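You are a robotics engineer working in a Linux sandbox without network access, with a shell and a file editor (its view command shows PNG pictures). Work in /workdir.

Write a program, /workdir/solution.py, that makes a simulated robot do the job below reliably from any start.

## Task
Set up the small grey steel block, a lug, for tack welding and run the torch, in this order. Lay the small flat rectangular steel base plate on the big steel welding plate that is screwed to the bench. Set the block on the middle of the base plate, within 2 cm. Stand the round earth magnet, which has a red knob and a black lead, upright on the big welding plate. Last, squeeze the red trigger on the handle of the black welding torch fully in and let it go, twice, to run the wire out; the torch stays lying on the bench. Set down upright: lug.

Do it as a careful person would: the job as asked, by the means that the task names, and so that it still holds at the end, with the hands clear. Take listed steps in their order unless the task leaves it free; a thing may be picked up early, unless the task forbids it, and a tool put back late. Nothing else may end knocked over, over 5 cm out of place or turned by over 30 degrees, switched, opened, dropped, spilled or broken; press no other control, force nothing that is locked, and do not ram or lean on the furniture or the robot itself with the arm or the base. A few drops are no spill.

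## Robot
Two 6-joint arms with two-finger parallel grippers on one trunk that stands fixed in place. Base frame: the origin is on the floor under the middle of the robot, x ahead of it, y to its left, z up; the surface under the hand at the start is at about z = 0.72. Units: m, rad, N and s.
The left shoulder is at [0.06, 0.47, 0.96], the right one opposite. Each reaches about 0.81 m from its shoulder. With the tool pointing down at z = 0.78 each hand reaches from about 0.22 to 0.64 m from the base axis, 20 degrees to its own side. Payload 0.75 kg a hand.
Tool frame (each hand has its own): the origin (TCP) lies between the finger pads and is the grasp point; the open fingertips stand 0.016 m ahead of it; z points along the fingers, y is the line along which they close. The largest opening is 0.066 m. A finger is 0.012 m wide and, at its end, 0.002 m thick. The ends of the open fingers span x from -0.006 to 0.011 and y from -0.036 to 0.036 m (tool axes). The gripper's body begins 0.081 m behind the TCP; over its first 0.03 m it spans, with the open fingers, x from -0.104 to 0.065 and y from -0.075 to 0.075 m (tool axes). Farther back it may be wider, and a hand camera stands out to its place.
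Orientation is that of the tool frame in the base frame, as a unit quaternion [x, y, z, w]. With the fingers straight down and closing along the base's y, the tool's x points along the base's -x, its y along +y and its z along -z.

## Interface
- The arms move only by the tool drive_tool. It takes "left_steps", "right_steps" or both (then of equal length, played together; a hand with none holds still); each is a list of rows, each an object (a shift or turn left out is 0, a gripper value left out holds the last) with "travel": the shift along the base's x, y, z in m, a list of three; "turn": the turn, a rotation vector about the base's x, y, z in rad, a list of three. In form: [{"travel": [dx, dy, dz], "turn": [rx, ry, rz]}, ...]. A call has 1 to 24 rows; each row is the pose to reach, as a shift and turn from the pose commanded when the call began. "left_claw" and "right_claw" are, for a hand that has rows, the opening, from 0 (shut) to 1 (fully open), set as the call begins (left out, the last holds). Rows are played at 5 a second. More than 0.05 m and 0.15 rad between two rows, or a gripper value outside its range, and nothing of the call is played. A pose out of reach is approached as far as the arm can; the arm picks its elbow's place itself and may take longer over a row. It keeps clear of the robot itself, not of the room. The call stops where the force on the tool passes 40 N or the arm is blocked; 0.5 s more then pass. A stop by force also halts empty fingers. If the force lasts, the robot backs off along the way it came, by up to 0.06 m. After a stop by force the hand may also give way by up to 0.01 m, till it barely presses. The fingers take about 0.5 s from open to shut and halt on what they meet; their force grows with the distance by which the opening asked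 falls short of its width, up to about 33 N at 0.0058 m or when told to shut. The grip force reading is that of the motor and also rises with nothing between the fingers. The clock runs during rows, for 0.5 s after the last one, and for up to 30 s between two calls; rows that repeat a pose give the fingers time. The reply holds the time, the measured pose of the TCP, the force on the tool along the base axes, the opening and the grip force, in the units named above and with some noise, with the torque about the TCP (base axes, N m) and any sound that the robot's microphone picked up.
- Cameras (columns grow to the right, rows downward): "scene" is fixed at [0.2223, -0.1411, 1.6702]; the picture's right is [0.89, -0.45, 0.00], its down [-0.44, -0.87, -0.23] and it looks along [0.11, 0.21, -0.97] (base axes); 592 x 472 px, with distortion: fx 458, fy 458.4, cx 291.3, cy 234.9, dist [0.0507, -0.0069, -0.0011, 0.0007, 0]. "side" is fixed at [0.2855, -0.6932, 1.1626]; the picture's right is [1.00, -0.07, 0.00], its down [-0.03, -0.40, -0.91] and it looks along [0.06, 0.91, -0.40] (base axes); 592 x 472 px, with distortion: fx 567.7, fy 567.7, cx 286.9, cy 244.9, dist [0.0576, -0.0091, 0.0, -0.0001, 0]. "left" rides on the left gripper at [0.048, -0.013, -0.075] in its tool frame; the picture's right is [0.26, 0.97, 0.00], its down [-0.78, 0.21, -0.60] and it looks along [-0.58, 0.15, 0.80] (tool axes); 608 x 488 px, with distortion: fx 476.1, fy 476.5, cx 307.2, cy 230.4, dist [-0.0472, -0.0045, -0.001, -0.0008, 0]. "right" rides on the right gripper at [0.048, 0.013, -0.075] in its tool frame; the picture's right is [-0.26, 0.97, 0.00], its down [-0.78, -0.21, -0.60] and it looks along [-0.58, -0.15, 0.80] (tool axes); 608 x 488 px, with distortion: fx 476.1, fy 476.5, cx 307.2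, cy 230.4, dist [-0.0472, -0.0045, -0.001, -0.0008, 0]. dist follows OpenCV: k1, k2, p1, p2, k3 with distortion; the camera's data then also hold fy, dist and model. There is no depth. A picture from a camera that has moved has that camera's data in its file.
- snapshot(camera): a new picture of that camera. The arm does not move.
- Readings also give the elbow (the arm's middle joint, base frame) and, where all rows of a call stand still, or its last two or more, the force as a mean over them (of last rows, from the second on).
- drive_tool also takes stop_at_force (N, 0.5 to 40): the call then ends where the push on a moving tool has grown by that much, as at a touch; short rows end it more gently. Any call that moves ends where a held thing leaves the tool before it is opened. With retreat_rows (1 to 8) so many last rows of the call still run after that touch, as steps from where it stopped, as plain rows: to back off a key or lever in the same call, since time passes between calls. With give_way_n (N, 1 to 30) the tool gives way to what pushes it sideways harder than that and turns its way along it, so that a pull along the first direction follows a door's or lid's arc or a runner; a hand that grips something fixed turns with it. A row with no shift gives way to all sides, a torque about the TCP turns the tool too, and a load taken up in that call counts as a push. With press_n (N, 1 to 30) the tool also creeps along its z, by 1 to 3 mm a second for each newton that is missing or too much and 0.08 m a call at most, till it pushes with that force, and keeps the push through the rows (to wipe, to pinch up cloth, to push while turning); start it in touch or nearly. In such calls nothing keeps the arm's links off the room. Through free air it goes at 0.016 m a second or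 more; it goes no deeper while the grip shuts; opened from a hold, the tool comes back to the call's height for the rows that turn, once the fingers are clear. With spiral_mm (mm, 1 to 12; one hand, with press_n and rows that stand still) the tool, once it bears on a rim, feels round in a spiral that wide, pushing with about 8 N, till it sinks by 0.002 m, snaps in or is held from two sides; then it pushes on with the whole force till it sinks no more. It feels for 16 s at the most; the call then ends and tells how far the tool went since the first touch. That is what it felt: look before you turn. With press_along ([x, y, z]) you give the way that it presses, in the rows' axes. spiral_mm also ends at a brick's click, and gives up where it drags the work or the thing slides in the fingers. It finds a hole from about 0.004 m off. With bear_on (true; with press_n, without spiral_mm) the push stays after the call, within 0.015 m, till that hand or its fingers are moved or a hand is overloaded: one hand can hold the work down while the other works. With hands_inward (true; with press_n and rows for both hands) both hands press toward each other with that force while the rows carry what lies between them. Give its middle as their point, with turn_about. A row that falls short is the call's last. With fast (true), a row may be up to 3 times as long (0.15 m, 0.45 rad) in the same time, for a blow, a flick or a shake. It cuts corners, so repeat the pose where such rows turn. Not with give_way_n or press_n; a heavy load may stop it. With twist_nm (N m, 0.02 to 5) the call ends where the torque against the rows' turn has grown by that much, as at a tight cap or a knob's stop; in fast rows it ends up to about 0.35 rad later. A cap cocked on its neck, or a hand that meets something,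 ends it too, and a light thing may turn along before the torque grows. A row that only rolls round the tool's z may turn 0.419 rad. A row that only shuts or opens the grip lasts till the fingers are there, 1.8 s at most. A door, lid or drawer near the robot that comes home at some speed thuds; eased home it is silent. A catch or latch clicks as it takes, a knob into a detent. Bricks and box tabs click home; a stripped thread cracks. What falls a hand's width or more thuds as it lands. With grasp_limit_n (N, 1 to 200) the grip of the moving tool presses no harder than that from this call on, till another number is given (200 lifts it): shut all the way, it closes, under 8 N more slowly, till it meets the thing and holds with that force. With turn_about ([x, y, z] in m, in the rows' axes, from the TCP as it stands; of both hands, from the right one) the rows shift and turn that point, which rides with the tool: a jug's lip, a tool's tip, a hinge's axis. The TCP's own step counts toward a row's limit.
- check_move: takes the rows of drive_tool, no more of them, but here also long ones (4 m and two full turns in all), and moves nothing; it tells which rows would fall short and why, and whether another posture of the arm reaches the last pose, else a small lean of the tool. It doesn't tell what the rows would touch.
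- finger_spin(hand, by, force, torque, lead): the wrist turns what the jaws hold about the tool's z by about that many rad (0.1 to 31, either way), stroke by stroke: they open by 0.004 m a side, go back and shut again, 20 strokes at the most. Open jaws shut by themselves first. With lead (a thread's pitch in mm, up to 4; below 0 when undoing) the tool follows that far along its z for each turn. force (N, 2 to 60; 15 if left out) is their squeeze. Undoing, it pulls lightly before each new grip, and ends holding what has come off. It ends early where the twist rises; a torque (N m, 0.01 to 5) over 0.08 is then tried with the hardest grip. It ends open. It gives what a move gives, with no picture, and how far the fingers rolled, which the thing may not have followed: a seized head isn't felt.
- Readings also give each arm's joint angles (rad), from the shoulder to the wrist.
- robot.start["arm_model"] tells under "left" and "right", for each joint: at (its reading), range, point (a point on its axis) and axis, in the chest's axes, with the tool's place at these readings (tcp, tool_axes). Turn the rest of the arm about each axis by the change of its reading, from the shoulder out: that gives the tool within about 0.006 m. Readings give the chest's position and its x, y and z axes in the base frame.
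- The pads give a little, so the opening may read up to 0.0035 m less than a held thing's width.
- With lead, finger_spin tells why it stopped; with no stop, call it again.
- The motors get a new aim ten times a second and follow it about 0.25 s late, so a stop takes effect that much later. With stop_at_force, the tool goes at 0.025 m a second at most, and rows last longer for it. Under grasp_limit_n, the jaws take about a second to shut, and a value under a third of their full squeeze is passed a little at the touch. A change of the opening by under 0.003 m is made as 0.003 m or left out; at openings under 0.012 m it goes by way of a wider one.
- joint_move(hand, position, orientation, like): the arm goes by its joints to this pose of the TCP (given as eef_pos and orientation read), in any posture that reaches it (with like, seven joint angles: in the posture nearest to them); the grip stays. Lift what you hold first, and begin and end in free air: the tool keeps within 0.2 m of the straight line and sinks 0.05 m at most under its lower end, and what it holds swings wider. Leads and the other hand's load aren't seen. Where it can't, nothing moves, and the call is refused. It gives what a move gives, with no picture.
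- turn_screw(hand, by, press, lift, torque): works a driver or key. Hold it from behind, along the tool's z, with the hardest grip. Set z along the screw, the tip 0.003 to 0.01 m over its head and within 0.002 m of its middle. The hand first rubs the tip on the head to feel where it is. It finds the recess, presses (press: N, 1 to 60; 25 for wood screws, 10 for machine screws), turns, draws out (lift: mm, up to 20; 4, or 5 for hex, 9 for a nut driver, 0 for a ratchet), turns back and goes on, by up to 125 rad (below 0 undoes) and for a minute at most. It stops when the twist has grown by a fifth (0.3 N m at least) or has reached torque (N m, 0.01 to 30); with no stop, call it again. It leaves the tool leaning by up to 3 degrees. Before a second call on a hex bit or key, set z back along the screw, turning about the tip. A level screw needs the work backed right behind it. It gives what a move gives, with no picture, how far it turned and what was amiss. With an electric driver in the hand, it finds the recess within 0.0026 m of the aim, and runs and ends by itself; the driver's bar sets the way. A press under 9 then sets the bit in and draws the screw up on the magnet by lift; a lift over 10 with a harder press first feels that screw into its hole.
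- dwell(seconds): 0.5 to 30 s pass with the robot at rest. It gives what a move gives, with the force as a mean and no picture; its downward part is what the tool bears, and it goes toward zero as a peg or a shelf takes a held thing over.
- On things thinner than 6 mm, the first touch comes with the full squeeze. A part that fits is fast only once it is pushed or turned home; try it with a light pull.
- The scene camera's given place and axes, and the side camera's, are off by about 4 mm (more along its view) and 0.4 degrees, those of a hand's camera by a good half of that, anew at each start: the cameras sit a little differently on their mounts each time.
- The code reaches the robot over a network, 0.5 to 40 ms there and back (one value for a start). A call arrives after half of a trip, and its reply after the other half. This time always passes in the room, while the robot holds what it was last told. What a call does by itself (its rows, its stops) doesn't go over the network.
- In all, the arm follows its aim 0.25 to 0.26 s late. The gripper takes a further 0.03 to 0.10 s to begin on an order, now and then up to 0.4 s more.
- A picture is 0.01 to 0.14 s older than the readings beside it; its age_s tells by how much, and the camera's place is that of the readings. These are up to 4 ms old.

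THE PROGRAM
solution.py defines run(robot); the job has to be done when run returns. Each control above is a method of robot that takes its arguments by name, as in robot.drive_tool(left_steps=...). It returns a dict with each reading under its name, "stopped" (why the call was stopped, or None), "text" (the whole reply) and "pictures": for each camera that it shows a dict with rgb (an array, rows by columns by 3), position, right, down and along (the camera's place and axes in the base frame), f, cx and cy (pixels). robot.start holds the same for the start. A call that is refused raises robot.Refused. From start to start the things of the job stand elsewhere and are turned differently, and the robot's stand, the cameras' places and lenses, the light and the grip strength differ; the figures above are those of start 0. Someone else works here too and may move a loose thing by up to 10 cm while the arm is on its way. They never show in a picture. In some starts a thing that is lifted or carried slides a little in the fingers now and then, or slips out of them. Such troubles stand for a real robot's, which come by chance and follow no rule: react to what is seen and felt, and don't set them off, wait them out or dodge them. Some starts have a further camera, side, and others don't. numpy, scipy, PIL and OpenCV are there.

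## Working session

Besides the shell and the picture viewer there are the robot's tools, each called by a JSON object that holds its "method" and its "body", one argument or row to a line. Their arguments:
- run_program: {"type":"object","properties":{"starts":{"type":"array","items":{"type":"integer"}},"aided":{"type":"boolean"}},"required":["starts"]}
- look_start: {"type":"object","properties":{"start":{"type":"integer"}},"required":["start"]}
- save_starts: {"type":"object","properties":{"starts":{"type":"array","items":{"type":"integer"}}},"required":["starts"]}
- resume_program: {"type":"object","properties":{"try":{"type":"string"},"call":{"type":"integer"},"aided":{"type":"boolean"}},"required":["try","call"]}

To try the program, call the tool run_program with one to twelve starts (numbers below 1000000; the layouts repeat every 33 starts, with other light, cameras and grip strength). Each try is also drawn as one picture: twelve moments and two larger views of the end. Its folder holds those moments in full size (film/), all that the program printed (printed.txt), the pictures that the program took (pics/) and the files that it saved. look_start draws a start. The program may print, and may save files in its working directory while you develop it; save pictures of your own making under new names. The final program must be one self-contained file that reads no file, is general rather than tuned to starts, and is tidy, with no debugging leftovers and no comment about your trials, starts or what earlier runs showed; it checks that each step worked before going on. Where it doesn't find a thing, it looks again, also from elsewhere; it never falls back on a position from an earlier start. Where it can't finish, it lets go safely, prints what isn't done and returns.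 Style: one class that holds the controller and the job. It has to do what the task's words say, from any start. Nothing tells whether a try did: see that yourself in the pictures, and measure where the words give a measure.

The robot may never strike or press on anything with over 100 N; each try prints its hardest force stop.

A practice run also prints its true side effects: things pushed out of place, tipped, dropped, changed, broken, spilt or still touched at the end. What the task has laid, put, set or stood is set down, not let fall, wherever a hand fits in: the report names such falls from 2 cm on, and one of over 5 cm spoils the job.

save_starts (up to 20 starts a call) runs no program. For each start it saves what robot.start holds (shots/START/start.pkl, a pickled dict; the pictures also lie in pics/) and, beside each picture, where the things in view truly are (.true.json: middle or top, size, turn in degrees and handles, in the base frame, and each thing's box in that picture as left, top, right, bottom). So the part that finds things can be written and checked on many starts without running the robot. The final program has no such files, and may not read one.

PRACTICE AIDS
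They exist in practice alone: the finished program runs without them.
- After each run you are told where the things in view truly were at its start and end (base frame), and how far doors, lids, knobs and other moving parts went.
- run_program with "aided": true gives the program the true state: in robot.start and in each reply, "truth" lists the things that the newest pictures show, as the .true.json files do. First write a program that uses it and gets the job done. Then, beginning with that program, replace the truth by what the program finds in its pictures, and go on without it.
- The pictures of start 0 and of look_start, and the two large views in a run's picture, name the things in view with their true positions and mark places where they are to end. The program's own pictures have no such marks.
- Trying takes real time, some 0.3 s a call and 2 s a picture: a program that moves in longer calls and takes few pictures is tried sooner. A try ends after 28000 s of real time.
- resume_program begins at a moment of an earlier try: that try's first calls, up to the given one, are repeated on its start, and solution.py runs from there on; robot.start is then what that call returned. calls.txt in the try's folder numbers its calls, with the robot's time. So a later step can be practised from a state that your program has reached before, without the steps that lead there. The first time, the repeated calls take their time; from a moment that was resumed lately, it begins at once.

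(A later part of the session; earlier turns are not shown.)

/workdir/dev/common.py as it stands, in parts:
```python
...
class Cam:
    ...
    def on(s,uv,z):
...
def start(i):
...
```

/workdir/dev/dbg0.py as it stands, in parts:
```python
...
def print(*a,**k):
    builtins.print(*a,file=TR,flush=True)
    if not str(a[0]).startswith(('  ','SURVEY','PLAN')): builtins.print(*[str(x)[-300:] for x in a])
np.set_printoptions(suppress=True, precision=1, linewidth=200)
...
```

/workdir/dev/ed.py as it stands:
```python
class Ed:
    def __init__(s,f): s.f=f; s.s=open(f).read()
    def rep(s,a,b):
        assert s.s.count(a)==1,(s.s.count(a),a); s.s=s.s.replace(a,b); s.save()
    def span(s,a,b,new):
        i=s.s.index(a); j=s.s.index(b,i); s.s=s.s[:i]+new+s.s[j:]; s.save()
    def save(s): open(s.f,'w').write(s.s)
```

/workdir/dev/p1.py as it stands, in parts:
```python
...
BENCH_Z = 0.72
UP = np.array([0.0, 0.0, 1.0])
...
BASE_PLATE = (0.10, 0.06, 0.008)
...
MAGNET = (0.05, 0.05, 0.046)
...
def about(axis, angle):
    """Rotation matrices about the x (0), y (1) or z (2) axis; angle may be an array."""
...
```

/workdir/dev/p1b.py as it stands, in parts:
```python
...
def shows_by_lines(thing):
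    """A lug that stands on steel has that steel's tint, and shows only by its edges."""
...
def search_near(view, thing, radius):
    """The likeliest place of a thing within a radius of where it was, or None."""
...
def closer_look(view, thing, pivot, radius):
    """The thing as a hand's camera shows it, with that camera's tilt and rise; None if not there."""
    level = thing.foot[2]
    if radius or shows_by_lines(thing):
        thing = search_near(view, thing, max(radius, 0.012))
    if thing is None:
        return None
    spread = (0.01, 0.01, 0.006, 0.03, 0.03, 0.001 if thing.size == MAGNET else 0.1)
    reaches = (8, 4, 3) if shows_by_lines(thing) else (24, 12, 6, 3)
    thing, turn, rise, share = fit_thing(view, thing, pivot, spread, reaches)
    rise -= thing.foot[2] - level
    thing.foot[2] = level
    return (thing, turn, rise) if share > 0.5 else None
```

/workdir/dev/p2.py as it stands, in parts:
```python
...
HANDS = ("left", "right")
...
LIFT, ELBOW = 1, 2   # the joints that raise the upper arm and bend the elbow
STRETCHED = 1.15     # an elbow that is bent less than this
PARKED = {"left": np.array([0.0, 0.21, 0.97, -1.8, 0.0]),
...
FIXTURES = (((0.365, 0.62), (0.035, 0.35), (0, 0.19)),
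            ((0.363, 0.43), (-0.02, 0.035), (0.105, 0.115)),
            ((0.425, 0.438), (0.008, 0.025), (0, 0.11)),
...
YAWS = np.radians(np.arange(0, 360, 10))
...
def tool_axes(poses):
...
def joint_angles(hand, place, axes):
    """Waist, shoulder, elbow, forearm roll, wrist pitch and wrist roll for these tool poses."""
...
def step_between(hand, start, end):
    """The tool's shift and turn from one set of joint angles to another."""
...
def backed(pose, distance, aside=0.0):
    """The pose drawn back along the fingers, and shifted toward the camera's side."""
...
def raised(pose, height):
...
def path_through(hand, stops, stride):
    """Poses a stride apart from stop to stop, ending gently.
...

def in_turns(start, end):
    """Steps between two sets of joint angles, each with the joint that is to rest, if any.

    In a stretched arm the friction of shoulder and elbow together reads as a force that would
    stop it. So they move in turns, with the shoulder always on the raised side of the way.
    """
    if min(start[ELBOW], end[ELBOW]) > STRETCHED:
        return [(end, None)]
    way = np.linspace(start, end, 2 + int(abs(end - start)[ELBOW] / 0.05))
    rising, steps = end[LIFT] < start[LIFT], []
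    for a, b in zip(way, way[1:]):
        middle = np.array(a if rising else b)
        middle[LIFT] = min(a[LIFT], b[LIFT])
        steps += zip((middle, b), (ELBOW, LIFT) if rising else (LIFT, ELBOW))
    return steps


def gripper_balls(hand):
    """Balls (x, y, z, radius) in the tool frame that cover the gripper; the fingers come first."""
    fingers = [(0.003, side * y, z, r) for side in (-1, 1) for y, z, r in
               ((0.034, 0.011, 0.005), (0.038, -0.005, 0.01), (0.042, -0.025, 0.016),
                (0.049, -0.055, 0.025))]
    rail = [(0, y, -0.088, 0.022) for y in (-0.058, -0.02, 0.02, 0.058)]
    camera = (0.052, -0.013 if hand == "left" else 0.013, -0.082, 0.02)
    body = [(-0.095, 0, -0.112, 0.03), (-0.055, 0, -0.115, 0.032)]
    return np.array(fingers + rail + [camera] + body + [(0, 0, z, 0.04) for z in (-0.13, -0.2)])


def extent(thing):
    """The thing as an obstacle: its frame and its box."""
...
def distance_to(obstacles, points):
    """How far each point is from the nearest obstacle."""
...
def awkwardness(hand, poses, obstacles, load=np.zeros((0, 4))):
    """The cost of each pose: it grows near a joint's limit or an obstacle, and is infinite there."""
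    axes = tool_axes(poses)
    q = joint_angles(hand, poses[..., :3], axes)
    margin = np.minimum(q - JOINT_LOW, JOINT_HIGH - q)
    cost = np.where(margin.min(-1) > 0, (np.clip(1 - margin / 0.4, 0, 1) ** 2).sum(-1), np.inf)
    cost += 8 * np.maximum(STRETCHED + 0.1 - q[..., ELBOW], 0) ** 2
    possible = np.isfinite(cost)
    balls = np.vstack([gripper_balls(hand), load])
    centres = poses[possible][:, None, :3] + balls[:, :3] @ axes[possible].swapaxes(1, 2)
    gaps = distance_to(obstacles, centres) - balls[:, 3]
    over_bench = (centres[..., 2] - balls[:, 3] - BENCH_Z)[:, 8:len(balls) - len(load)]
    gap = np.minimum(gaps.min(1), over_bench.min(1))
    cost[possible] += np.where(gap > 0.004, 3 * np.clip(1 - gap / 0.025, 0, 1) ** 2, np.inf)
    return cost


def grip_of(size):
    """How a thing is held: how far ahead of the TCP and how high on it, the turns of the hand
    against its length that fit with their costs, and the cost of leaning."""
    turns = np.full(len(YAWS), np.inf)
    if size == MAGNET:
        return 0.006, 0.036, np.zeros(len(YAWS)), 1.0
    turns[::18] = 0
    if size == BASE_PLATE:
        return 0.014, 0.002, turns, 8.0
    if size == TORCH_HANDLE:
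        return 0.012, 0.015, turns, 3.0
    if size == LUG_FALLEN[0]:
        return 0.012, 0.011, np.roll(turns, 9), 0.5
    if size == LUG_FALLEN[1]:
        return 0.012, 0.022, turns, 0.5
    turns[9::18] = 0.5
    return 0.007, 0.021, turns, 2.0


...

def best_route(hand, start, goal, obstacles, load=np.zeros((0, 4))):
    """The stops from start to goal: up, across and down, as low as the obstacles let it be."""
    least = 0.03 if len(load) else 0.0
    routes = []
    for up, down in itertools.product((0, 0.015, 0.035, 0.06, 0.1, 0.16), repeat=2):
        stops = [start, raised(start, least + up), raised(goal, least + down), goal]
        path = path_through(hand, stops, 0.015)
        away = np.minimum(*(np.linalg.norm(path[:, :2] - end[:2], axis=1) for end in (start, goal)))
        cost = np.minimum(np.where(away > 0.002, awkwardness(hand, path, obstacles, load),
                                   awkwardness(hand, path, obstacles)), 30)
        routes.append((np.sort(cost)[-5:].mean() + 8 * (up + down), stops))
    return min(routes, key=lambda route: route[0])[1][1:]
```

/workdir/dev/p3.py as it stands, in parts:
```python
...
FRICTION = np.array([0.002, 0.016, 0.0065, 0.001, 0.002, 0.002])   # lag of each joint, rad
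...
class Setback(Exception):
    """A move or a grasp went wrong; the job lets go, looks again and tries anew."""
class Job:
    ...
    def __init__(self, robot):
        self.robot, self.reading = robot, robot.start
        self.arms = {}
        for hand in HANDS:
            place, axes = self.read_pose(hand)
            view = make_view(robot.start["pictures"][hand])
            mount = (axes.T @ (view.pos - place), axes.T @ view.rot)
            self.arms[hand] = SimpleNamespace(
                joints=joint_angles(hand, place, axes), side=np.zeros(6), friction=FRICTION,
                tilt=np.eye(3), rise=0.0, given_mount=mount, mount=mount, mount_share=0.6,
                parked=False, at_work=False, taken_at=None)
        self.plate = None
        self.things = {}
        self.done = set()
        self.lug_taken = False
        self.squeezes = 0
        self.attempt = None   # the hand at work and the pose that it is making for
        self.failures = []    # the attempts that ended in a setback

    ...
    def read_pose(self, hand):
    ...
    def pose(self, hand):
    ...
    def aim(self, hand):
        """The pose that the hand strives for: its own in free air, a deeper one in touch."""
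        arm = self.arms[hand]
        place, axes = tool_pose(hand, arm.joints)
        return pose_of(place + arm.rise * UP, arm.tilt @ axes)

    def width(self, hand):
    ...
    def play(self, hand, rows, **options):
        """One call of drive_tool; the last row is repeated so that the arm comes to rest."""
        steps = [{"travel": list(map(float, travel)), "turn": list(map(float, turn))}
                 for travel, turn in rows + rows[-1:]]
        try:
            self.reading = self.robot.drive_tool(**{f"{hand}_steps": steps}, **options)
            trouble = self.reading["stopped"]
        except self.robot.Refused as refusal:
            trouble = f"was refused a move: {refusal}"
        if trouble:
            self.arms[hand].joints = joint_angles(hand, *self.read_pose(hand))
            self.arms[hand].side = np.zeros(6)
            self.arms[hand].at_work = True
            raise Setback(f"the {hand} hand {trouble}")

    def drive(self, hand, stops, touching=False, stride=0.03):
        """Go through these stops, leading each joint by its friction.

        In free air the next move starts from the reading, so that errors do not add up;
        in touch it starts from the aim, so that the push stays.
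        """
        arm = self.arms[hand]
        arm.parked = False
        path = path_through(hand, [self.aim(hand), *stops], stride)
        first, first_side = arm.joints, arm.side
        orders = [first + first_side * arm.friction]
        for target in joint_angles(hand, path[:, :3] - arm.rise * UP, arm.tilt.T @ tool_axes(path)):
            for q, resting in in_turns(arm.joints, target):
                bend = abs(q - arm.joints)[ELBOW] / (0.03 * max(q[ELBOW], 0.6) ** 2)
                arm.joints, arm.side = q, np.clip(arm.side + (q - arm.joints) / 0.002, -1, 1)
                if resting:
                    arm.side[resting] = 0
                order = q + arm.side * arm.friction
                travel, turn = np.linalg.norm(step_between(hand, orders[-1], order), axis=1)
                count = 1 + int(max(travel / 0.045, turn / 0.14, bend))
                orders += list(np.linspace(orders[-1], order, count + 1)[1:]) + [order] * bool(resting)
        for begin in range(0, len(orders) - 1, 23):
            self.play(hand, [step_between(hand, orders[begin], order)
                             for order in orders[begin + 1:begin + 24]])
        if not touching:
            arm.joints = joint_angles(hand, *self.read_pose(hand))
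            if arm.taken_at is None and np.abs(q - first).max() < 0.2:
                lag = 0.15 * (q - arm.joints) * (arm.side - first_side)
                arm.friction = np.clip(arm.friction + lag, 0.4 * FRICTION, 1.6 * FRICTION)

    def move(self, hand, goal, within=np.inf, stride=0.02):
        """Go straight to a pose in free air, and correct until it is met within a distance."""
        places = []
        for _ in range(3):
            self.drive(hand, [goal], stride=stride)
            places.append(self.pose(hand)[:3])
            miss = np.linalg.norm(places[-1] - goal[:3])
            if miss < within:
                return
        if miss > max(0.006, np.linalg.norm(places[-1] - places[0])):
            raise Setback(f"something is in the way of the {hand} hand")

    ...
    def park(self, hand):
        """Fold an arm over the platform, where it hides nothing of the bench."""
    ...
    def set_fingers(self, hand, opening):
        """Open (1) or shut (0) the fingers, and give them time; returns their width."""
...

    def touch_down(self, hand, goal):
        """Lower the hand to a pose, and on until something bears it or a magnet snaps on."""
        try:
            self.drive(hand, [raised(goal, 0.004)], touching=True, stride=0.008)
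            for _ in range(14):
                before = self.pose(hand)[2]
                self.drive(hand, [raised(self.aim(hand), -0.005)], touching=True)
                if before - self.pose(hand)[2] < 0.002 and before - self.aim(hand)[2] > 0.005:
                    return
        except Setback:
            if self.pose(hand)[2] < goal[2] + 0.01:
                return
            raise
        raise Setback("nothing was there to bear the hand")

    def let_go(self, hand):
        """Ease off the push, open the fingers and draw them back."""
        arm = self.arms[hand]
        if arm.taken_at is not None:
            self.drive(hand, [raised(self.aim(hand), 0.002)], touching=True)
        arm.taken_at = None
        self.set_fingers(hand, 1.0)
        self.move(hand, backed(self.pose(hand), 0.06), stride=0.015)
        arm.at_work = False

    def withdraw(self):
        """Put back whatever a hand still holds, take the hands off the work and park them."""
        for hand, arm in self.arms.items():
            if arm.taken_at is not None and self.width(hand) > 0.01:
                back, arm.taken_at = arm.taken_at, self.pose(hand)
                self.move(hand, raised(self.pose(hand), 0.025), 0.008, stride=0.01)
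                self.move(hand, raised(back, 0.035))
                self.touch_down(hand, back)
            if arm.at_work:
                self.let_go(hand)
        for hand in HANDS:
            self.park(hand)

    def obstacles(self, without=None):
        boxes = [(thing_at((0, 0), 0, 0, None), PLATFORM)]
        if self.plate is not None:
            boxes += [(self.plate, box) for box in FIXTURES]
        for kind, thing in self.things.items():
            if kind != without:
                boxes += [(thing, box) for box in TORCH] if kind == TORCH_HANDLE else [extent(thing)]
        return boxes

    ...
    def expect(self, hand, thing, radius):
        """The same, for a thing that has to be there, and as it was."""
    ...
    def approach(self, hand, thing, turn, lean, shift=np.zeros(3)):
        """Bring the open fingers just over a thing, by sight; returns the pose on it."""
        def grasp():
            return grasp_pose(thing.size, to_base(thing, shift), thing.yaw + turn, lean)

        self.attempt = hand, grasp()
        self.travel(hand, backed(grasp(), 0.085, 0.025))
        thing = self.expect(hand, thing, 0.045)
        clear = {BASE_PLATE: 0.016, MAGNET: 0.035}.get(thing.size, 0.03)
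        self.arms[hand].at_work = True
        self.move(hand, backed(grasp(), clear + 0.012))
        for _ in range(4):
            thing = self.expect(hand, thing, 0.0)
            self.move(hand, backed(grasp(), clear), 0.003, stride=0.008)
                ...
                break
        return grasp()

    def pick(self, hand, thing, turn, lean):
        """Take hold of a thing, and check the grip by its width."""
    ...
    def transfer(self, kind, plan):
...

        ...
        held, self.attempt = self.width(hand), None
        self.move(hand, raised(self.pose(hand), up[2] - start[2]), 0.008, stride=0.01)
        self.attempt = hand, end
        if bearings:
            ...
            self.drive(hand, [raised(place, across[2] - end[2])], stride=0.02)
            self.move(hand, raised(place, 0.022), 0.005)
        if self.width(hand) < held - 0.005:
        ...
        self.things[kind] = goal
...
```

```bash
cd /workdir/dev; cat ov.py; grep -n "sight (0.05" /workdir/runs/012_start6/trace.txt | cut -c1-170 | head -12; grep -n "sight (0.05, 0.05" /workdir/runs/012_start2/trace.txt | cut -c1-170 | head -4
```

```text
"""python ov.py RUN [n ...] : hand views of a run with the start guess (yellow) and the fit (green)"""
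import sys,pickle,glob
exec(open('/workdir/dev/p1.py').read()+open('/workdir/dev/p1b.py').read()+open('/workdir/dev/p2.py').read())
def load(run):
    L=pickle.load(open(sorted(glob.glob(f'/workdir/runs/{run}*/log.pkl'),key=len)[0],'rb'))
    for e in L: e['view'].rgb=e['view'].rgb.astype(np.float32)
    return L
def bright(v,g=.7): return np.ascontiguousarray(np.clip(255*(v.rgb/255)**g,0,255).astype(np.uint8))
def draw(im,v,t,col):
    for c,p in coloured_parts(t):
        px=project(v,outline(v,to_base(t,p))[0])
        for x,y in px[::2]:
            if abs(x)<3000 and abs(y)<3000: cv2.circle(im,(int(x*8),int(y*8)),7,col,-1,cv2.LINE_AA,3)
def sheet(ims,cols=3,sc=.75,out='/workdir/view/a.png'):
    h=max(i.shape[0] for i in ims); w=max(i.shape[1] for i in ims); M=np.zeros((-(-len(ims)//cols)*h,cols*w,3),np.uint8)
    for k,i in enumerate(ims): M[k//cols*h:k//cols*h+i.shape[0],k%cols*w:k%cols*w+i.shape[1]]=i
    cv2.imwrite(out,cv2.resize(M,None,fx=sc,fy=sc,interpolation=cv2.INTER_AREA)[...,::-1])
if __name__=='__main__':
    L=load(sys.argv[1]); ns=[int(a) for a in sys.argv[2:]]; ims=[]
    for e in L:
        if (e['n'] in ns) or (not ns and 'thing' in e):
            v=e['view']; im=bright(v); im[v.usable==0]=im[v.usable==0]*[1,1,.5]; txt=f"#{e['n']}"
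            if 'thing' in e:
                draw(im,v,e['thing'],(255,255,0)); r=closer_look(v,e['thing'],e['pose'][0],e['radius'])
                if r:
                    v2=moved_view(v,e['pose'][0],np.r_[0,0,r[2],Rotation.from_matrix(r[1]).as_rotvec()]); draw(im,v2,r[0],(0,255,0))
                else: txt+=' none'
            cv2.putText(im,txt,(5,25),0,.8,(0,255,255),2); ims.append(im)
    sheet(ims[:12],3 if len(ims)<10 else 4,.75 if len(ims)<10 else .6)
59:  #53 sight (0.05, 0.05, 0.046) (575.9,-5.7,720) 0.0 -> (564.6,-25.1,720) 0.0  share 0.65 tilt [-1.  -0.5  0. ] rise -1.3 mount 1.00
61:  #56 sight (0.05, 0.05, 0.046) (564.6,-25.1,720) 0.0 -> (571.7,-25.8,720) 0.0  share 0.87 tilt [-3.2 -1.7  0. ] rise 4.0 mount 1.00
89:  #86 sight (0.05, 0.05, 0.046) (572.2,-7.3,720) 0.0 -> (560.7,-29.0,720) 0.0  share 0.66 tilt [-1.8 -1.   0. ] rise -3.6 mount 1.00
91:  #89 sight (0.05, 0.05, 0.046) (560.7,-29.0,720) 0.0 -> None share 0.29 tilt [-1.8 -1.   0. ] rise -3.6 mount 1.00
105:  #101 sight (0.05, 0.05, 0.046) (572.2,-7.3,720) 0.0 -> (585.8,-14.1,720) 0.0  share 0.80 tilt [-1.6 -0.8  0. ] rise -7.0 mount 1.00
107:  #104 sight (0.05, 0.05, 0.046) (585.8,-14.1,720) 0.0 -> None share 0.47 tilt [-1.6 -0.8  0. ] rise -7.0 mount 1.00
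121:  #115 sight (0.05, 0.05, 0.046) (572.2,-7.4,720) 0.0 -> (586.0,-12.2,720) 0.0  share 0.94 tilt [-1.8 -0.7  0. ] rise -6.8 mount 1.00
123:  #118 sight (0.05, 0.05, 0.046) (586.0,-12.2,720) 0.0 -> (582.7,-10.3,720) -0.0  share 0.87 tilt [-3.7 -0.8  0. ] rise -0.3 mount 1.00
152:  #148 sight (0.05, 0.05, 0.046) (573.2,-7.2,720) 0.0 -> (562.3,-27.1,720) 0.0  share 0.66 tilt [-1.  -0.5  0. ] rise -1.6 mount 1.00
154:  #151 sight (0.05, 0.05, 0.046) (562.3,-27.1,720) 0.0 -> (569.3,-27.3,720) 0.0  share 0.85 tilt [-2.9 -1.5  0. ] rise 4.4 mount 1.00
183:  #182 sight (0.05, 0.05, 0.046) (571.1,-12.5,720) 0.0 -> (584.8,-18.7,720) 0.0  share 0.91 tilt [-1.7 -0.8  0. ] rise -6.7 mount 1.00
185:  #185 sight (0.05, 0.05, 0.046) (584.8,-18.7,720) 0.0 -> None share 0.47 tilt [-1.7 -0.8  0. ] rise -6.7 mount 1.00
82:  #80 sight (0.05, 0.05, 0.046) (626.9,-94.6,720) 0.0 -> (654.0,-105.6,720) 0.0  share 0.69 tilt [ 0.6 -0.1  0. ] rise -8.5 mount 0.64
84:  #82 sight (0.05, 0.05, 0.046) (654.0,-105.6,720) 0.0 -> None share 0.45 tilt [ 0.6 -0.1  0. ] rise -8.5 mount 0.68
99:  #95 sight (0.05, 0.05, 0.046) (626.9,-94.6,720) 0.0 -> (650.7,-107.8,720) 0.0  share 0.66 tilt [ 1.  -0.1  0. ] rise -5.6 mount 0.68
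101:  #98 sight (0.05, 0.05, 0.046) (650.7,-107.8,720) 0.0 -> (650.6,-107.0,720) 0.0  share 0.86 tilt [ 1.5 -1.8  0. ] rise 0.1 mount 0.68
```

```bash
cd /workdir/dev; python ov.py 012_start6 53 56 86 89 115 118
```

```text
(no output)
```

View /workdir/view/a.png

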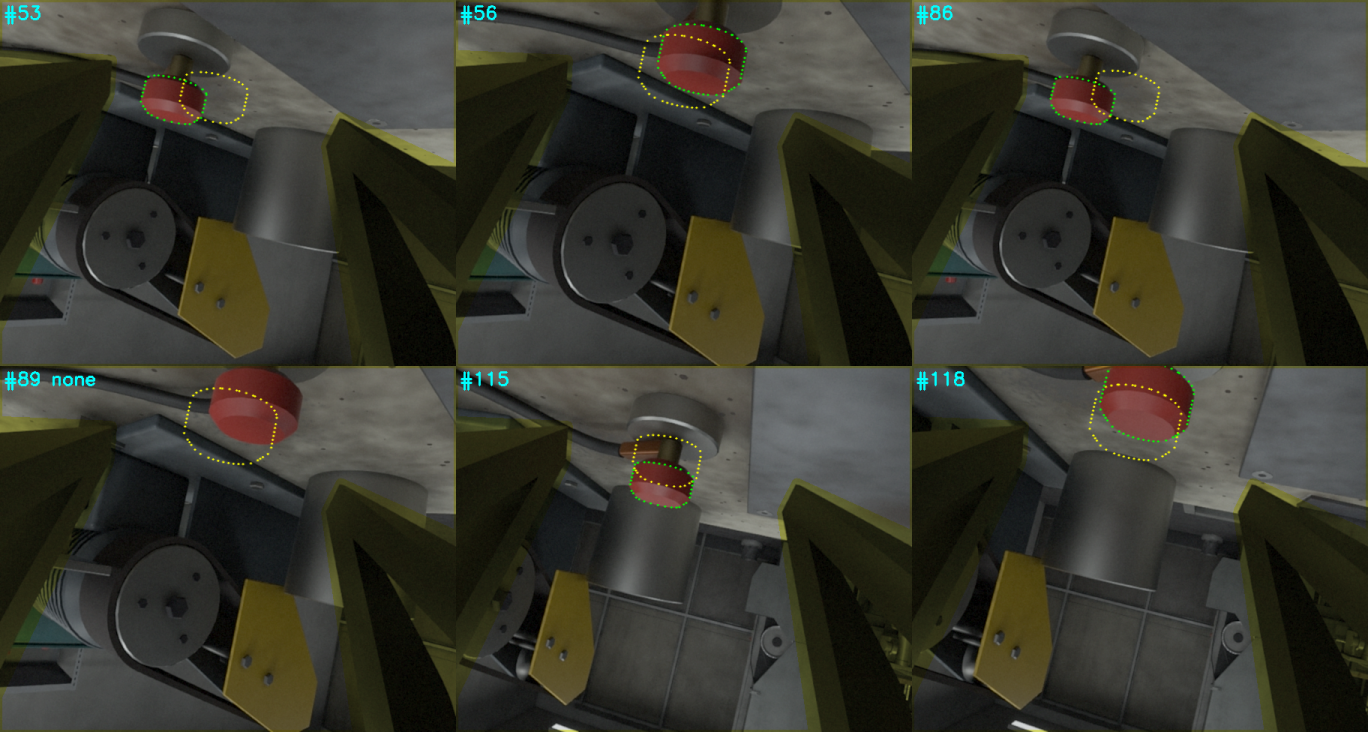

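```bash
cd /workdir/dev; python tr.py 012_start3; python tr.py 012_start3 36 60 | cut -c1-110; python tr.py 012_start21; cat t26.py
```

```text
PLAN steel base plate right cost 4.8 turn 180 lean -20 goal (280,40,720) 110.0
PLAN steel base plate left cost -0.1 turn 180 lean 0 goal (485,361,732) 100.0
PLAN steel lug left cost 1.8 turn 180 lean 0 goal (480,368,740) 130.0
    62 l 393,277,748 311,0 d-2,1,3 F-0,-1,4 e1.77 w65 !! row 3 the force on the t
PLAN steel lug left cost 2.2 turn 0 lean 0 goal (482,367,740) 130.0
PLAN earth magnet left cost 2.3 turn 300 lean 40 goal (516,161,732) -20.0
36 l 280,42,733 287,0 d0,-1,5 F-8,17,14 e1.30 w66 T
#37 fingers 0.0 w 59.8 grip 19.3 at (283,39,737) -73.0 0.3
38 l 283,40,782 -73,0 d-2,4,-13 F-1,2,-14 e1.29 w60
39 l 283,40,782 -73,0 d-1,0,1 F10,-20,-12 e1.29 w60
40 l 486,358,793 280,0 d-3,-7,4 F19,-4,-12 e1.52 w60
41 l 486,358,770 280,0 d2,-0,8 F-9,2,3 e1.50 w60
42 l 486,358,770 280,0 d-1,0,0 F4,0,3 e1.51 w60
43 l 486,358,752 280,0 d-0,0,-1 F-13,4,4 e1.51 w60 T
44 l 486,358,747 -80,0 d0,0,3 F-16,5,10 e1.51 w60 T
45 l 486,358,742 -80,0 d1,-0,8 F-21,7,19 e1.50 w60 T
46 l 486,358,744 -80,0 d2,-0,6 F3,-0,1 e1.50 w60 T
#47 fingers 1.0 w 65.9 grip 0.0 at (489,357,750) -80.1 -0.2
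48 l 490,357,810 -80,-0 d1,-1,-4 F-2,0,-10 e1.47 w66
50 l 0,210,970 -103,0 d7,-1,10 F-2,-14,-1 e1.93 w66
PLAN steel lug left cost 1.8 turn 180 lean 0 goal (480,368,740) 130.0
53 l 457,396,868 310,0 d-5,-2,-4 F-14,2,1 e1.64 w66
#54 sight (480,368,732) 97.5 -> (487,365,732) 100.0 share 0.84 tilt [-0.8 0.5 -0. ] rise 2.9
55 l 370,299,833 315,0 d-1,5,-0 F16,-6,-6 e1.87 w66
#56 sight (384,284,720) 135.0 -> (391,280,720) 130.3 share 0.94 tilt [-0.7 0.3 -0. ] rise 2.3
57 l 394,278,790 310,0 d-1,1,2 F-11,7,6 e1.77 w66
#58 sight (391,280,720) 130.3 -> (390,280,720) 131.0 share 0.94 tilt [-0.8 0.1 -0. ] rise 2.8
59 l 393,277,778 311,0 d1,-2,-0 F-12,8,6 e1.76 w66
60 l 393,277,748 311,0 d-3,1,2 F3,-2,14 e1.78 w66
PLAN steel base plate left cost 0.6 turn 0 lean -10 goal (486,362,732) 30.0
    19 l 492,366,778 30,-10 d-150,-169,-4 F-5,4,-0 e1.66 w0 !! row 7 the held thing lef
PLAN steel base plate left cost -0.0 turn 0 lean 0 goal (486,332,732) 20.0
PLAN steel lug left cost 0.1 turn 180 lean 0 goal (479,332,740) 70.0
PLAN earth magnet left cost 1.8 turn 120 lean -30 goal (546,162,732) -10.0
    89 l 544,169,801 110,-30 d10,-49,20 F-12,6,-0 e1.09 w0 !! row 9 the held thing lef
    108 l 548,169,773 180,-30 d-6,-37,0 F-11,12,-1 e1.20 w31 !! row 8 the force on the t
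    127 l 552,160,772 -70,30 d-11,-30,0 F-18,10,2 e1.14 w31 !! row 20 the force on the t
    144 l 557,167,774 -0,30 d-11,-26,-0 F0,2,-2 e1.17 w31 !! row 22 the force on the t
    165 l 518,168,774 120,-20 d16,-25,-0 F-11,6,-0 e1.13 w31 !! row 9 the force on the t
"""offline: survey + plans on saved starts, with a fake robot"""
import sys,time
from multiprocessing import Pool
from common import start,STARTS
exec(''.join(open(f).read() for f in ('p1.py','p1b.py','p2.py','p3.py')))
cv2.setNumThreads(1)
TN={TORCH_HANDLE:'torch trigger',MAGNET:'earth magnet',BASE_PLATE:'steel base plate',LUG:'steel lug'}
def truth(T,kind):
    t=T[TN[kind]]; c=np.array(t['centre'])
    if kind==TORCH_HANDLE:
        y=np.arctan2(t['axis'][1],t['axis'][0])-np.pi/2
        return thing_at(c+about(2,y)@[0,.016,0],BENCH_Z,y,kind)
    return thing_at(c,t['foot_top_z'][0],np.radians(t['yaw']),kind)
def el(h,t,plan):
    p=grasp_pose(t.size,t.foot,t.yaw+plan.turn,plan.lean); return joint_angles(h,p[:3],tool_axes(p))[2]
def one(i):
    s,T=start(i); J=Job(SimpleNamespace(start=s)); v=make_view(s['pictures']['scene']); t0=time.time()
    hide(v,corners(*PLATFORM),2)
    for h in HANDS:
        p=np.array(s[h+'_eef_pos']); e=np.array(s[h+'_elbow']); ax=Rotation.from_quat(s[h+'_orientation']).as_matrix(); w=p-ax[:,2]*.2
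        cube=corners((-1,1),(-1,1),(-1,1))
        for a,b,r in ((SHOULDER[h],e,.035),(e,w,.03),(w,p-ax[:,2]*.12,.035)): hide(v,np.vstack([a+cube*r,b+cube*r]),1)
        hide(v,p+corners((-.12,.07),(-.03,.03),(-.14,-.07))@ax.T,1); hide(v,p+corners((-.025,.025),(-.075,.075),(-.11,-.03))@ax.T,1); hide(v,p+corners((-.01,.01),(-.04,.04),(-.03,.016))@ax.T,1)
    J.plate=None; out=f'{i:3d} '
    if J.plate is None:
        y=np.radians(T['welding plate']['yaw']); J.plate=thing_at(np.array(T['welding plate']['top'])+about(2,y)@[.01,.01,0],BENCH_Z,y,WELDING_PLATE)
    for k in NAMES:
        continue
        out+=f'{np.linalg.norm(J.things[k].foot-t.foot)*1000:3.0f}' if k in J.things else '  -'
    out+=f' {time.time()-t0:.0f}s'
    for k in NAMES: J.things[k]=truth(T,k)
    def tr(kind,plan):
        nonlocal out
        out+=f' | {NAMES[kind][:3]} {plan.hand[0]} {plan.cost:.1f} {np.degrees(plan.lean):.0f} e{el(plan.hand,J.things[kind],plan):.2f},{el(plan.hand,plan.goal,plan):.2f}'+('' if on_steel(plan.goal) else '*'); J.things[kind]=plan.goal
    def dr(stages,onward):
        nonlocal out
        out+=' | drag'; th=J.things[BASE_PLATE]; turn=round(th.yaw/YAWS[1])%36
        th.foot=stages[(np.minimum(onward[:,turn],20)+30*np.linalg.norm(stages-th.foot,axis=1)).argmin()].copy()
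    J.transfer=tr; J.drag=dr
    for k in (BASE_PLATE,LUG,MAGNET):
        for _ in range(3):
            if J.is_done(k): break
            try: J.bring(k)
            except Setback as e: out+=f' | {e}'; break
    def ap(hand,t,turn,lean,shift):
        nonlocal out
        out+=f' | trig {hand[0]} {np.degrees(lean):.0f} {shift[:2]*1000}'; raise Setback('')
    J.approach=ap
    try: J.run_wire()
    except Setback as e: out+=str(e)
    return out
if __name__=='__main__':
    with Pool(2) as P: print('\n'.join(P.map(one,range(33),1)))
```

```bash
cd /workdir/dev; mkdir -p old3; cp p1.py p1b.py p2.py p3.py dbg0.py old3/
cat > e1.py <<'EOF'
from ed import Ed
e=Ed('p2.py')
e.rep("STRETCHED = 1.15     # an elbow that is bent less than this","STRETCHED = 1.25     # an elbow that is bent less than this")
e.rep("STRETCHED + 0.1 - q[..., ELBOW]","STRETCHED - q[..., ELBOW]")
e.rep("((0.363, 0.43), (-0.02, 0.035), (0.105, 0.115))","((0.363, 0.43), (-0.02, 0.035), (0.1, 0.115))")
e.span("def in_turns(","def gripper_balls",'''def in_turns(start, end, bend):
    """Steps between two sets of joint angles, each with the joint that moves alone, if any.

    In a stretched arm the friction of shoulder and elbow together reads as a force that would
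    stop it. So they move in turns, with the shoulder always on the raised side of the way
    and the elbow going by no more than `bend` at a time.
    """
    if min(start[ELBOW], end[ELBOW]) > STRETCHED:
        return [(end, None)]
    way = np.linspace(start, end, 2 + int(abs(end - start)[ELBOW] / bend))
    rising, steps = end[LIFT] < start[LIFT], []
    for a, b in zip(way, way[1:]):
        middle = np.array(a if rising else b)
        middle[LIFT] = min(a[LIFT], b[LIFT])
        steps += zip((middle, b), (LIFT, ELBOW) if rising else (ELBOW, LIFT))
    return steps


''')
e.rep("    return 0.007, 0.021, turns, 2.0","    return 0.007, 0.023, turns, 2.0")
e.rep("        return 0.006, 0.036, np.zeros(len(YAWS)), 1.0","        return 0.004, 0.036, np.zeros(len(YAWS)), 1.0")
i=e.s.index("def best_route(")
e.s=e.s[:i]+'''def best_route(hand, start, goal, obstacles, load=np.zeros((0, 4))):
    """The stops from start to goal: up, across and down, as low as the obstacles let it be.

    A load is kept above the higher of its two places, and may be drawn back as it is lifted.
    """
    heights, behind = (0, 0.015, 0.035, 0.06, 0.1, 0.16), -np.r_[about(2, start[3])[:, 0], 0, 0]
    least = 0.03 + np.maximum([goal[2] - start[2], start[2] - goal[2]], 0) if len(load) else (0, 0)
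    routes = []
    for up, down, back in itertools.product(heights, heights, (0, 0.05, 0.09) if len(load) else (0,)):
        stops = [start, raised(start, least[0] + up) + back * behind,
                 raised(goal, least[1] + down), goal]
        path = path_through(hand, stops, 0.015)
        away = np.minimum(*(np.linalg.norm(path[:, :3] - end[:3], axis=1) for end in (start, goal)))
        cost = np.where(away > 0.03, awkwardness(hand, path, obstacles, load),
                        awkwardness(hand, path, obstacles))
        routes.append((np.sort(np.minimum(cost, 30))[-5:].mean() + 8 * (up + down) + 3 * back, stops))
    return min(routes, key=lambda route: route[0])[1][1:]
'''
e.save()

e=Ed('p1b.py')
e.rep('''    if radius or shows_by_lines(thing):
        thing = search_near(view, thing, max(radius, 0.012))
''','''    radius = max(radius, 0.012 * shows_by_lines(thing), 0.025 * (thing.size == MAGNET))
    if radius:
        thing = search_near(view, thing, radius)
''')

e=Ed('p3.py')
e.rep('''                joints=joint_angles(hand, place, axes), side=np.zeros(6), friction=FRICTION,
                tilt=np.eye(3), rise=0.0, given_mount=mount, mount=mount, mount_share=0.6,
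                parked=False, at_work=False, taken_at=None)''','''                joints=joint_angles(hand, place, axes), side=np.zeros(6), lead=np.zeros(6),
                friction=FRICTION, tilt=np.eye(3), rise=0.0, given_mount=mount, mount=mount,
                mount_share=0.6, parked=False, at_work=False, taken_at=None)''')
e.rep('''            self.arms[hand].joints = joint_angles(hand, *self.read_pose(hand))
            self.arms[hand].side = np.zeros(6)
            self.arms[hand].at_work = True
''','''            arm = self.arms[hand]
            arm.joints = joint_angles(hand, *self.read_pose(hand))
            arm.side, arm.lead, arm.at_work = np.zeros(6), np.zeros(6), True
''')
e.span("    def drive(","    def move(",'''    def orders_for(self, hand, path, bend):
        """The joint angles to order along a path, with each joint led by its friction.

        A joint that rests is eased first, so that it offsets the friction of the one that moves.
        """
        arm = self.arms[hand]
        orders = [arm.joints + arm.lead * arm.friction]
        for target in joint_angles(hand, path[:, :3] - arm.rise * UP, arm.tilt.T @ tool_axes(path)):
            for q, alone in in_turns(arm.joints, target, bend):
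                change = q - arm.joints
                arm.side = np.clip(arm.side + change / 0.002, -1, 1)
                lead = arm.side.copy()
                if alone:
                    resting = LIFT + ELBOW - alone
                    arm.lead[resting] = lead[resting] = 0.7 * arm.side[alone]
                    orders.append(arm.joints + arm.lead * arm.friction)
                arm.joints, arm.lead = q, lead
                order = q + lead * arm.friction
                travel, turn = np.linalg.norm(step_between(hand, orders[-1], order), axis=1)
                count = 1 + int(max(travel / 0.045, turn / 0.14,
                                    abs(change[ELBOW]) / (0.03 * max(q[ELBOW], 0.6) ** 2)))
                orders += list(np.linspace(orders[-1], order, count + 1)[1:]) + [order] * bool(alone)
        return orders

    def drive(self, hand, stops, touching=False, stride=0.03):
        """Go through these stops, and learn the joints' friction from short, free moves.

        In free air the next move starts from the reading, so that errors do not add up;
        in touch it starts from the aim, so that the push stays.
        """
        arm = self.arms[hand]
        arm.parked = False
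        first, first_side = arm.joints, arm.side
        path = path_through(hand, [self.aim(hand), *stops], stride)
        orders = self.orders_for(hand, path, min(3 * stride, 0.05))
        for begin in range(0, len(orders) - 1, 23):
            self.play(hand, [step_between(hand, orders[begin], order)
                             for order in orders[begin + 1:begin + 24]])
        if not touching:
            last, arm.joints = arm.joints, joint_angles(hand, *self.read_pose(hand))
            if arm.taken_at is None and np.abs(last - first).max() < 0.2:
                lag = 0.15 * (last - arm.joints) * (arm.side - first_side)
                arm.friction = np.clip(arm.friction + lag, 0.4 * FRICTION, 1.6 * FRICTION)

''')
e.span("    def touch_down(","    def obstacles(",'''    def touch_down(self, hand, goal):
        """Lower the hand to a pose, and on until something bears it or a magnet snaps on."""
        try:
            self.drive(hand, [raised(goal, 0.008)], touching=True, stride=0.008)
            for _ in range(14):
                before = self.pose(hand)[2]
                self.drive(hand, [raised(self.aim(hand), -0.005)], touching=True)
                height = self.pose(hand)[2]
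                push = before - self.aim(hand)[2]
                if before - height < 0.002 and push > (0.005 if height < goal[2] + 0.01 else 0.025):
                    return
        except Setback:
            if self.pose(hand)[2] < goal[2] + 0.02:
                return
            raise
        raise Setback("nothing was there to bear the hand")

    def let_go(self, hand):
        """Ease off the push, open the fingers and draw them back."""
        arm = self.arms[hand]
        holding, arm.taken_at = arm.taken_at is not None, None
        if holding:
            self.drive(hand, [raised(self.aim(hand), 0.002)], touching=True)
        self.set_fingers(hand, 1.0)
        self.move(hand, backed(self.pose(hand), 0.06), stride=0.012)
        arm.at_work = False

    def put_down(self, hand):
        """Set a held thing down on the free bench below it, or else where it was taken."""
        back = self.arms[hand].taken_at
        for count in range(3):
            here = self.pose(hand)
            goal = raised(here, back[2] - here[2])
            room = distance_to(self.obstacles() + [extent(self.plate)], np.r_[here[:2], BENCH_Z])
            try:
                if count == 0 and room < 0.06:
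                    goal = back
                    self.move(hand, raised(back, max(here[2] - back[2], 0.015)))
                self.touch_down(hand, goal)
                return
            except Setback as setback:
                print(f"Setback: {setback}.")

    def withdraw(self):
        """Set down whatever a hand still holds, take the hands off the work and park them."""
        for hand, arm in self.arms.items():
            if arm.taken_at is not None and self.width(hand) > 0.01:
                self.put_down(hand)
            if arm.at_work:
                self.let_go(hand)
        for hand in HANDS:
            self.park(hand)

''')
e.rep('''        clear = {BASE_PLATE: 0.016, MAGNET: 0.035}.get(thing.size, 0.03)
''','''        clear = {BASE_PLATE: 0.016, MAGNET: 0.024}.get(thing.size, 0.03)
''')
e.rep('''                break
        return grasp()
''','''                break
        if thing.size == MAGNET:
            # A round knob tells little of the hand's tilt, so it is sighted between the fingers too.
            self.move(hand, backed(grasp(), 0.004), 0.004, stride=0.008)
            thing = self.expect(hand, thing, 0.0)
        return grasp()
''')
e.rep('''        self.move(hand, raised(self.pose(hand), up[2] - start[2]), 0.008, stride=0.01)
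''','''        self.drive(hand, [raised(arm.taken_at, 0.018)], stride=0.01)
        self.move(hand, arm.taken_at + up - start, 0.008, stride=0.01)
''')
e.rep("            self.move(hand, raised(place, 0.022), 0.005)","            self.move(hand, raised(place, 0.026), 0.005)")
EOF
python e1.py && time python t26.py | cut -c1-170
```

```text
  0  0s | bas l -0.2 0 e1.24,1.41 | lug l 0.1 0 e2.01,1.40 | ear r 9.8 50 e0.86,0.77 | trig r -20 [0. 0.]
  1  0s | bas l -0.2 0 e1.23,1.40 | lug l 0.1 -10 e2.01,1.24 | ear l 4.0 50 e0.94,1.56 | trig r -20 [0. 0.]
  2  0s | bas l 0.8 -10 e1.30,1.14 | lug l 1.6 -10 e1.03,1.12 | ear r 10.9 50 e0.83,1.40* | ear l 0.7 20 e1.22,1.19 | trig r -20 [ 0. -7.]
  3  0s | bas r 4.6 -20 e1.55,1.18* | bas l -0.2 0 e1.27,1.49 | lug l 1.4 0 e1.78,1.48 | ear l 2.7 50 e1.02,1.50 | trig r -20 [0. 0.]
  4  0s | bas r 2.3 0 e1.20,1.17* | bas l 0.6 -10 e1.15,1.22 | lug l 1.6 20 e1.96,1.20 | ear r 7.2 50 e0.94,0.82 | trig r -20 [0. 0.]
  5  0s | bas l -0.2 0 e1.27,1.49 | lug l 0.2 -10 e2.19,1.31 | ear l 2.2 40 e0.99,1.47 | trig r -20 [0. 0.]
  6  0s | bas l -0.1 0 e1.18,1.41 | lug l 0.2 -10 e1.94,1.21 | ear l 6.1 50 e0.74,1.56 | trig r -20 [0. 0.]
  7  0s | bas l 0.1 0 e1.28,1.31 | lug l 0.1 0 e1.97,1.31 | ear r 4.1 50 e1.10,1.02 | trig r -20 [0. 0.]
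  8  0s | bas r 2.5 -10 e1.75,1.20* | bas l 0.1 0 e1.11,1.30 | lug l 0.1 0 e1.96,1.31 | ear r 4.9 50 e1.01,1.02 | trig r -20 [0. 0.]
  9  0s | bas l 0.3 0 e1.18,1.10 | lug l 0.2 10 e1.59,1.28 | ear r 6.2 50 e1.05,0.82 | trig r -20 [0. 0.]
 10  0s | bas l 1.9 10 e0.90,1.57 | lug l 0.0 0 e1.89,1.40 | ear l 5.2 50 e0.80,1.52 | trig r -20 [0. 0.]
 11  0s | drag | bas l 0.5 -10 e1.17,1.22 | lug l 0.1 -10 e1.55,1.25 | ear r 7.1 50 e0.94,0.82 | trig r -20 [0. 0.]
 12  0s | bas r 2.4 -10 e1.56,0.95 | lug r 0.6 -20 e1.24,1.17 | ear r 0.5 -20 e1.71,1.16 | trig r -20 [0. 0.]
 13  0s | bas r 2.3 0 e1.64,1.20* | bas l 0.4 10 e1.17,1.56 | lug l 0.0 0 e1.89,1.42 | ear l 3.6 50 e0.93,1.56 | trig r -20 [0. 0.]
 14  0s | bas l 2.3 -10 e0.88,1.20 | lug l 0.0 0 e1.65,1.22 | ear r 10.9 50 e0.79,1.40* | ear l 0.3 -20 e1.26,1.21 | trig r -20 [0. 0.]
 15  0s | bas l 2.5 -10 e1.96,1.50 | lug l 0.2 10 e2.01,1.45 | ear l 6.4 50 e0.73,1.50 | trig r -20 [0. 0.]
 16  0s | bas l 0.7 -10 e1.53,1.14 | lug l 0.5 10 e1.71,1.12 | ear r 8.1 40 e0.98,1.23* | ear l 0.7 20 e1.22,1.19 | trig r -20 [ 0. -7.]
 17  0s | bas r 6.0 -20 e1.33,1.18* | bas l -0.2 0 e1.27,1.41 | lug l 0.1 0 e1.95,1.42 | ear r 6.1 50 e1.41,0.77 | trig r -20 [0. 0.]
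 18  0s | bas r 2.6 0 e1.59,1.17* | bas l 0.6 -10 e1.15,1.22 | lug l 0.5 -10 e1.09,1.22 | ear r 6.3 50 e1.12,0.82 | trig r -20 [0. 0.]
 19  0s | bas l 1.0 -10 e1.07,1.22 | lug l 0.6 0 e1.50,1.30 | ear r 3.3 40 e1.11,0.93 | trig r -20 [0. 0.]
 20  0s | bas l 0.7 10 e1.25,1.12 | lug l 0.7 -10 e2.08,1.12 | ear r 10.4 50 e0.90,1.40* | ear l 0.7 20 e1.22,1.19 | trig r -20 [ 0. -7.]
 21  0s | bas l 0.8 -10 e1.79,1.32 | lug l 0.1 0 e1.97,1.50 | ear l 2.3 40 e1.01,1.47 | trig r -20 [0. 0.]
 22  0s | drag | bas l -0.2 0 e1.27,1.31 | lug l 0.6 0 e1.82,1.30 | ear r 5.3 50 e0.95,1.02 | trig r -20 [0. 0.]
 23  0s | bas r 2.3 0 e1.49,1.20* | bas l 0.4 10 e1.17,1.23 | lug l 1.5 -30 e1.79,1.28 | ear r 6.0 50 e1.11,0.82 | trig r -20 [0. 0.]
 24  0s | bas l -0.2 0 e1.31,1.43 | lug l 0.7 0 e1.79,1.43 | ear l 5.9 50 e0.77,1.52 | trig r -20 [0. 0.]
 25  0s | bas l 2.3 -20 e1.07,1.36 | lug l 0.7 -10 e1.29,1.19 | ear r 7.4 50 e0.90,0.82 | trig r -20 [0. 0.]
 26  0s | bas r 4.4 -10 e1.73,1.20* | bas l 0.4 0 e1.11,1.11 | lug l 0.4 0 e2.02,1.10 | ear r 6.7 50 e1.01,0.82 | trig r -20 [0. 0.]
 27  0s | bas l 2.4 -20 e1.30,1.21 | lug l 0.8 -20 e2.07,1.21 | ear r 6.4 50 e1.02,0.82 | trig r -20 [0. 0.]
 28  0s | bas r 1.4 10 e1.64,1.06 | lug r 5.1 40 e0.83,1.37 | ear r 0.2 -10 e1.80,1.19 | trig r -20 [ 0. -7.]
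 29  0s | drag | bas l -0.1 0 e1.41,1.23 | lug l 0.5 -10 e1.89,1.21 | ear l 4.8 50 e0.83,1.54 | trig r -20 [0. 0.]
 30  0s | drag | bas l 0.3 0 e1.41,1.11 | lug l 0.2 -10 e1.23,1.32 | ear r 6.8 50 e0.98,0.82 | trig r -20 [0. 0.]
 31  0s | bas l 0.2 0 e1.13,1.15 | lug l 0.1 0 e1.74,1.18 | ear r 7.6 40 e0.95,1.23* | ear l 0.4 20 e1.25,1.14 | trig r -20 [0. 0.]
 32  0s | bas l 1.0 0 e0.99,1.14 | lug l 0.5 0 e1.50,1.14 | ear r 6.3 50 e1.04,0.82 | trig r -20 [0. 0.]
real	1m13.787s
user	2m13.167s
sys	0m5.701s
```

```bash
cd /workdir/dev; python - <<'EOF'
from ed import Ed
e=Ed('dbg0.py')
e.rep("startswith(('  ','SURVEY','PLAN'))","startswith(('  ','SURVEY','PLAN','Setback','DRAG'))")
EOF
cat p1.py p1b.py p2.py p3.py dbg0.py > ../solution.py; python -c "import ast;ast.parse(open('/workdir/solution.py').read())"
```

```text
(no output)
```

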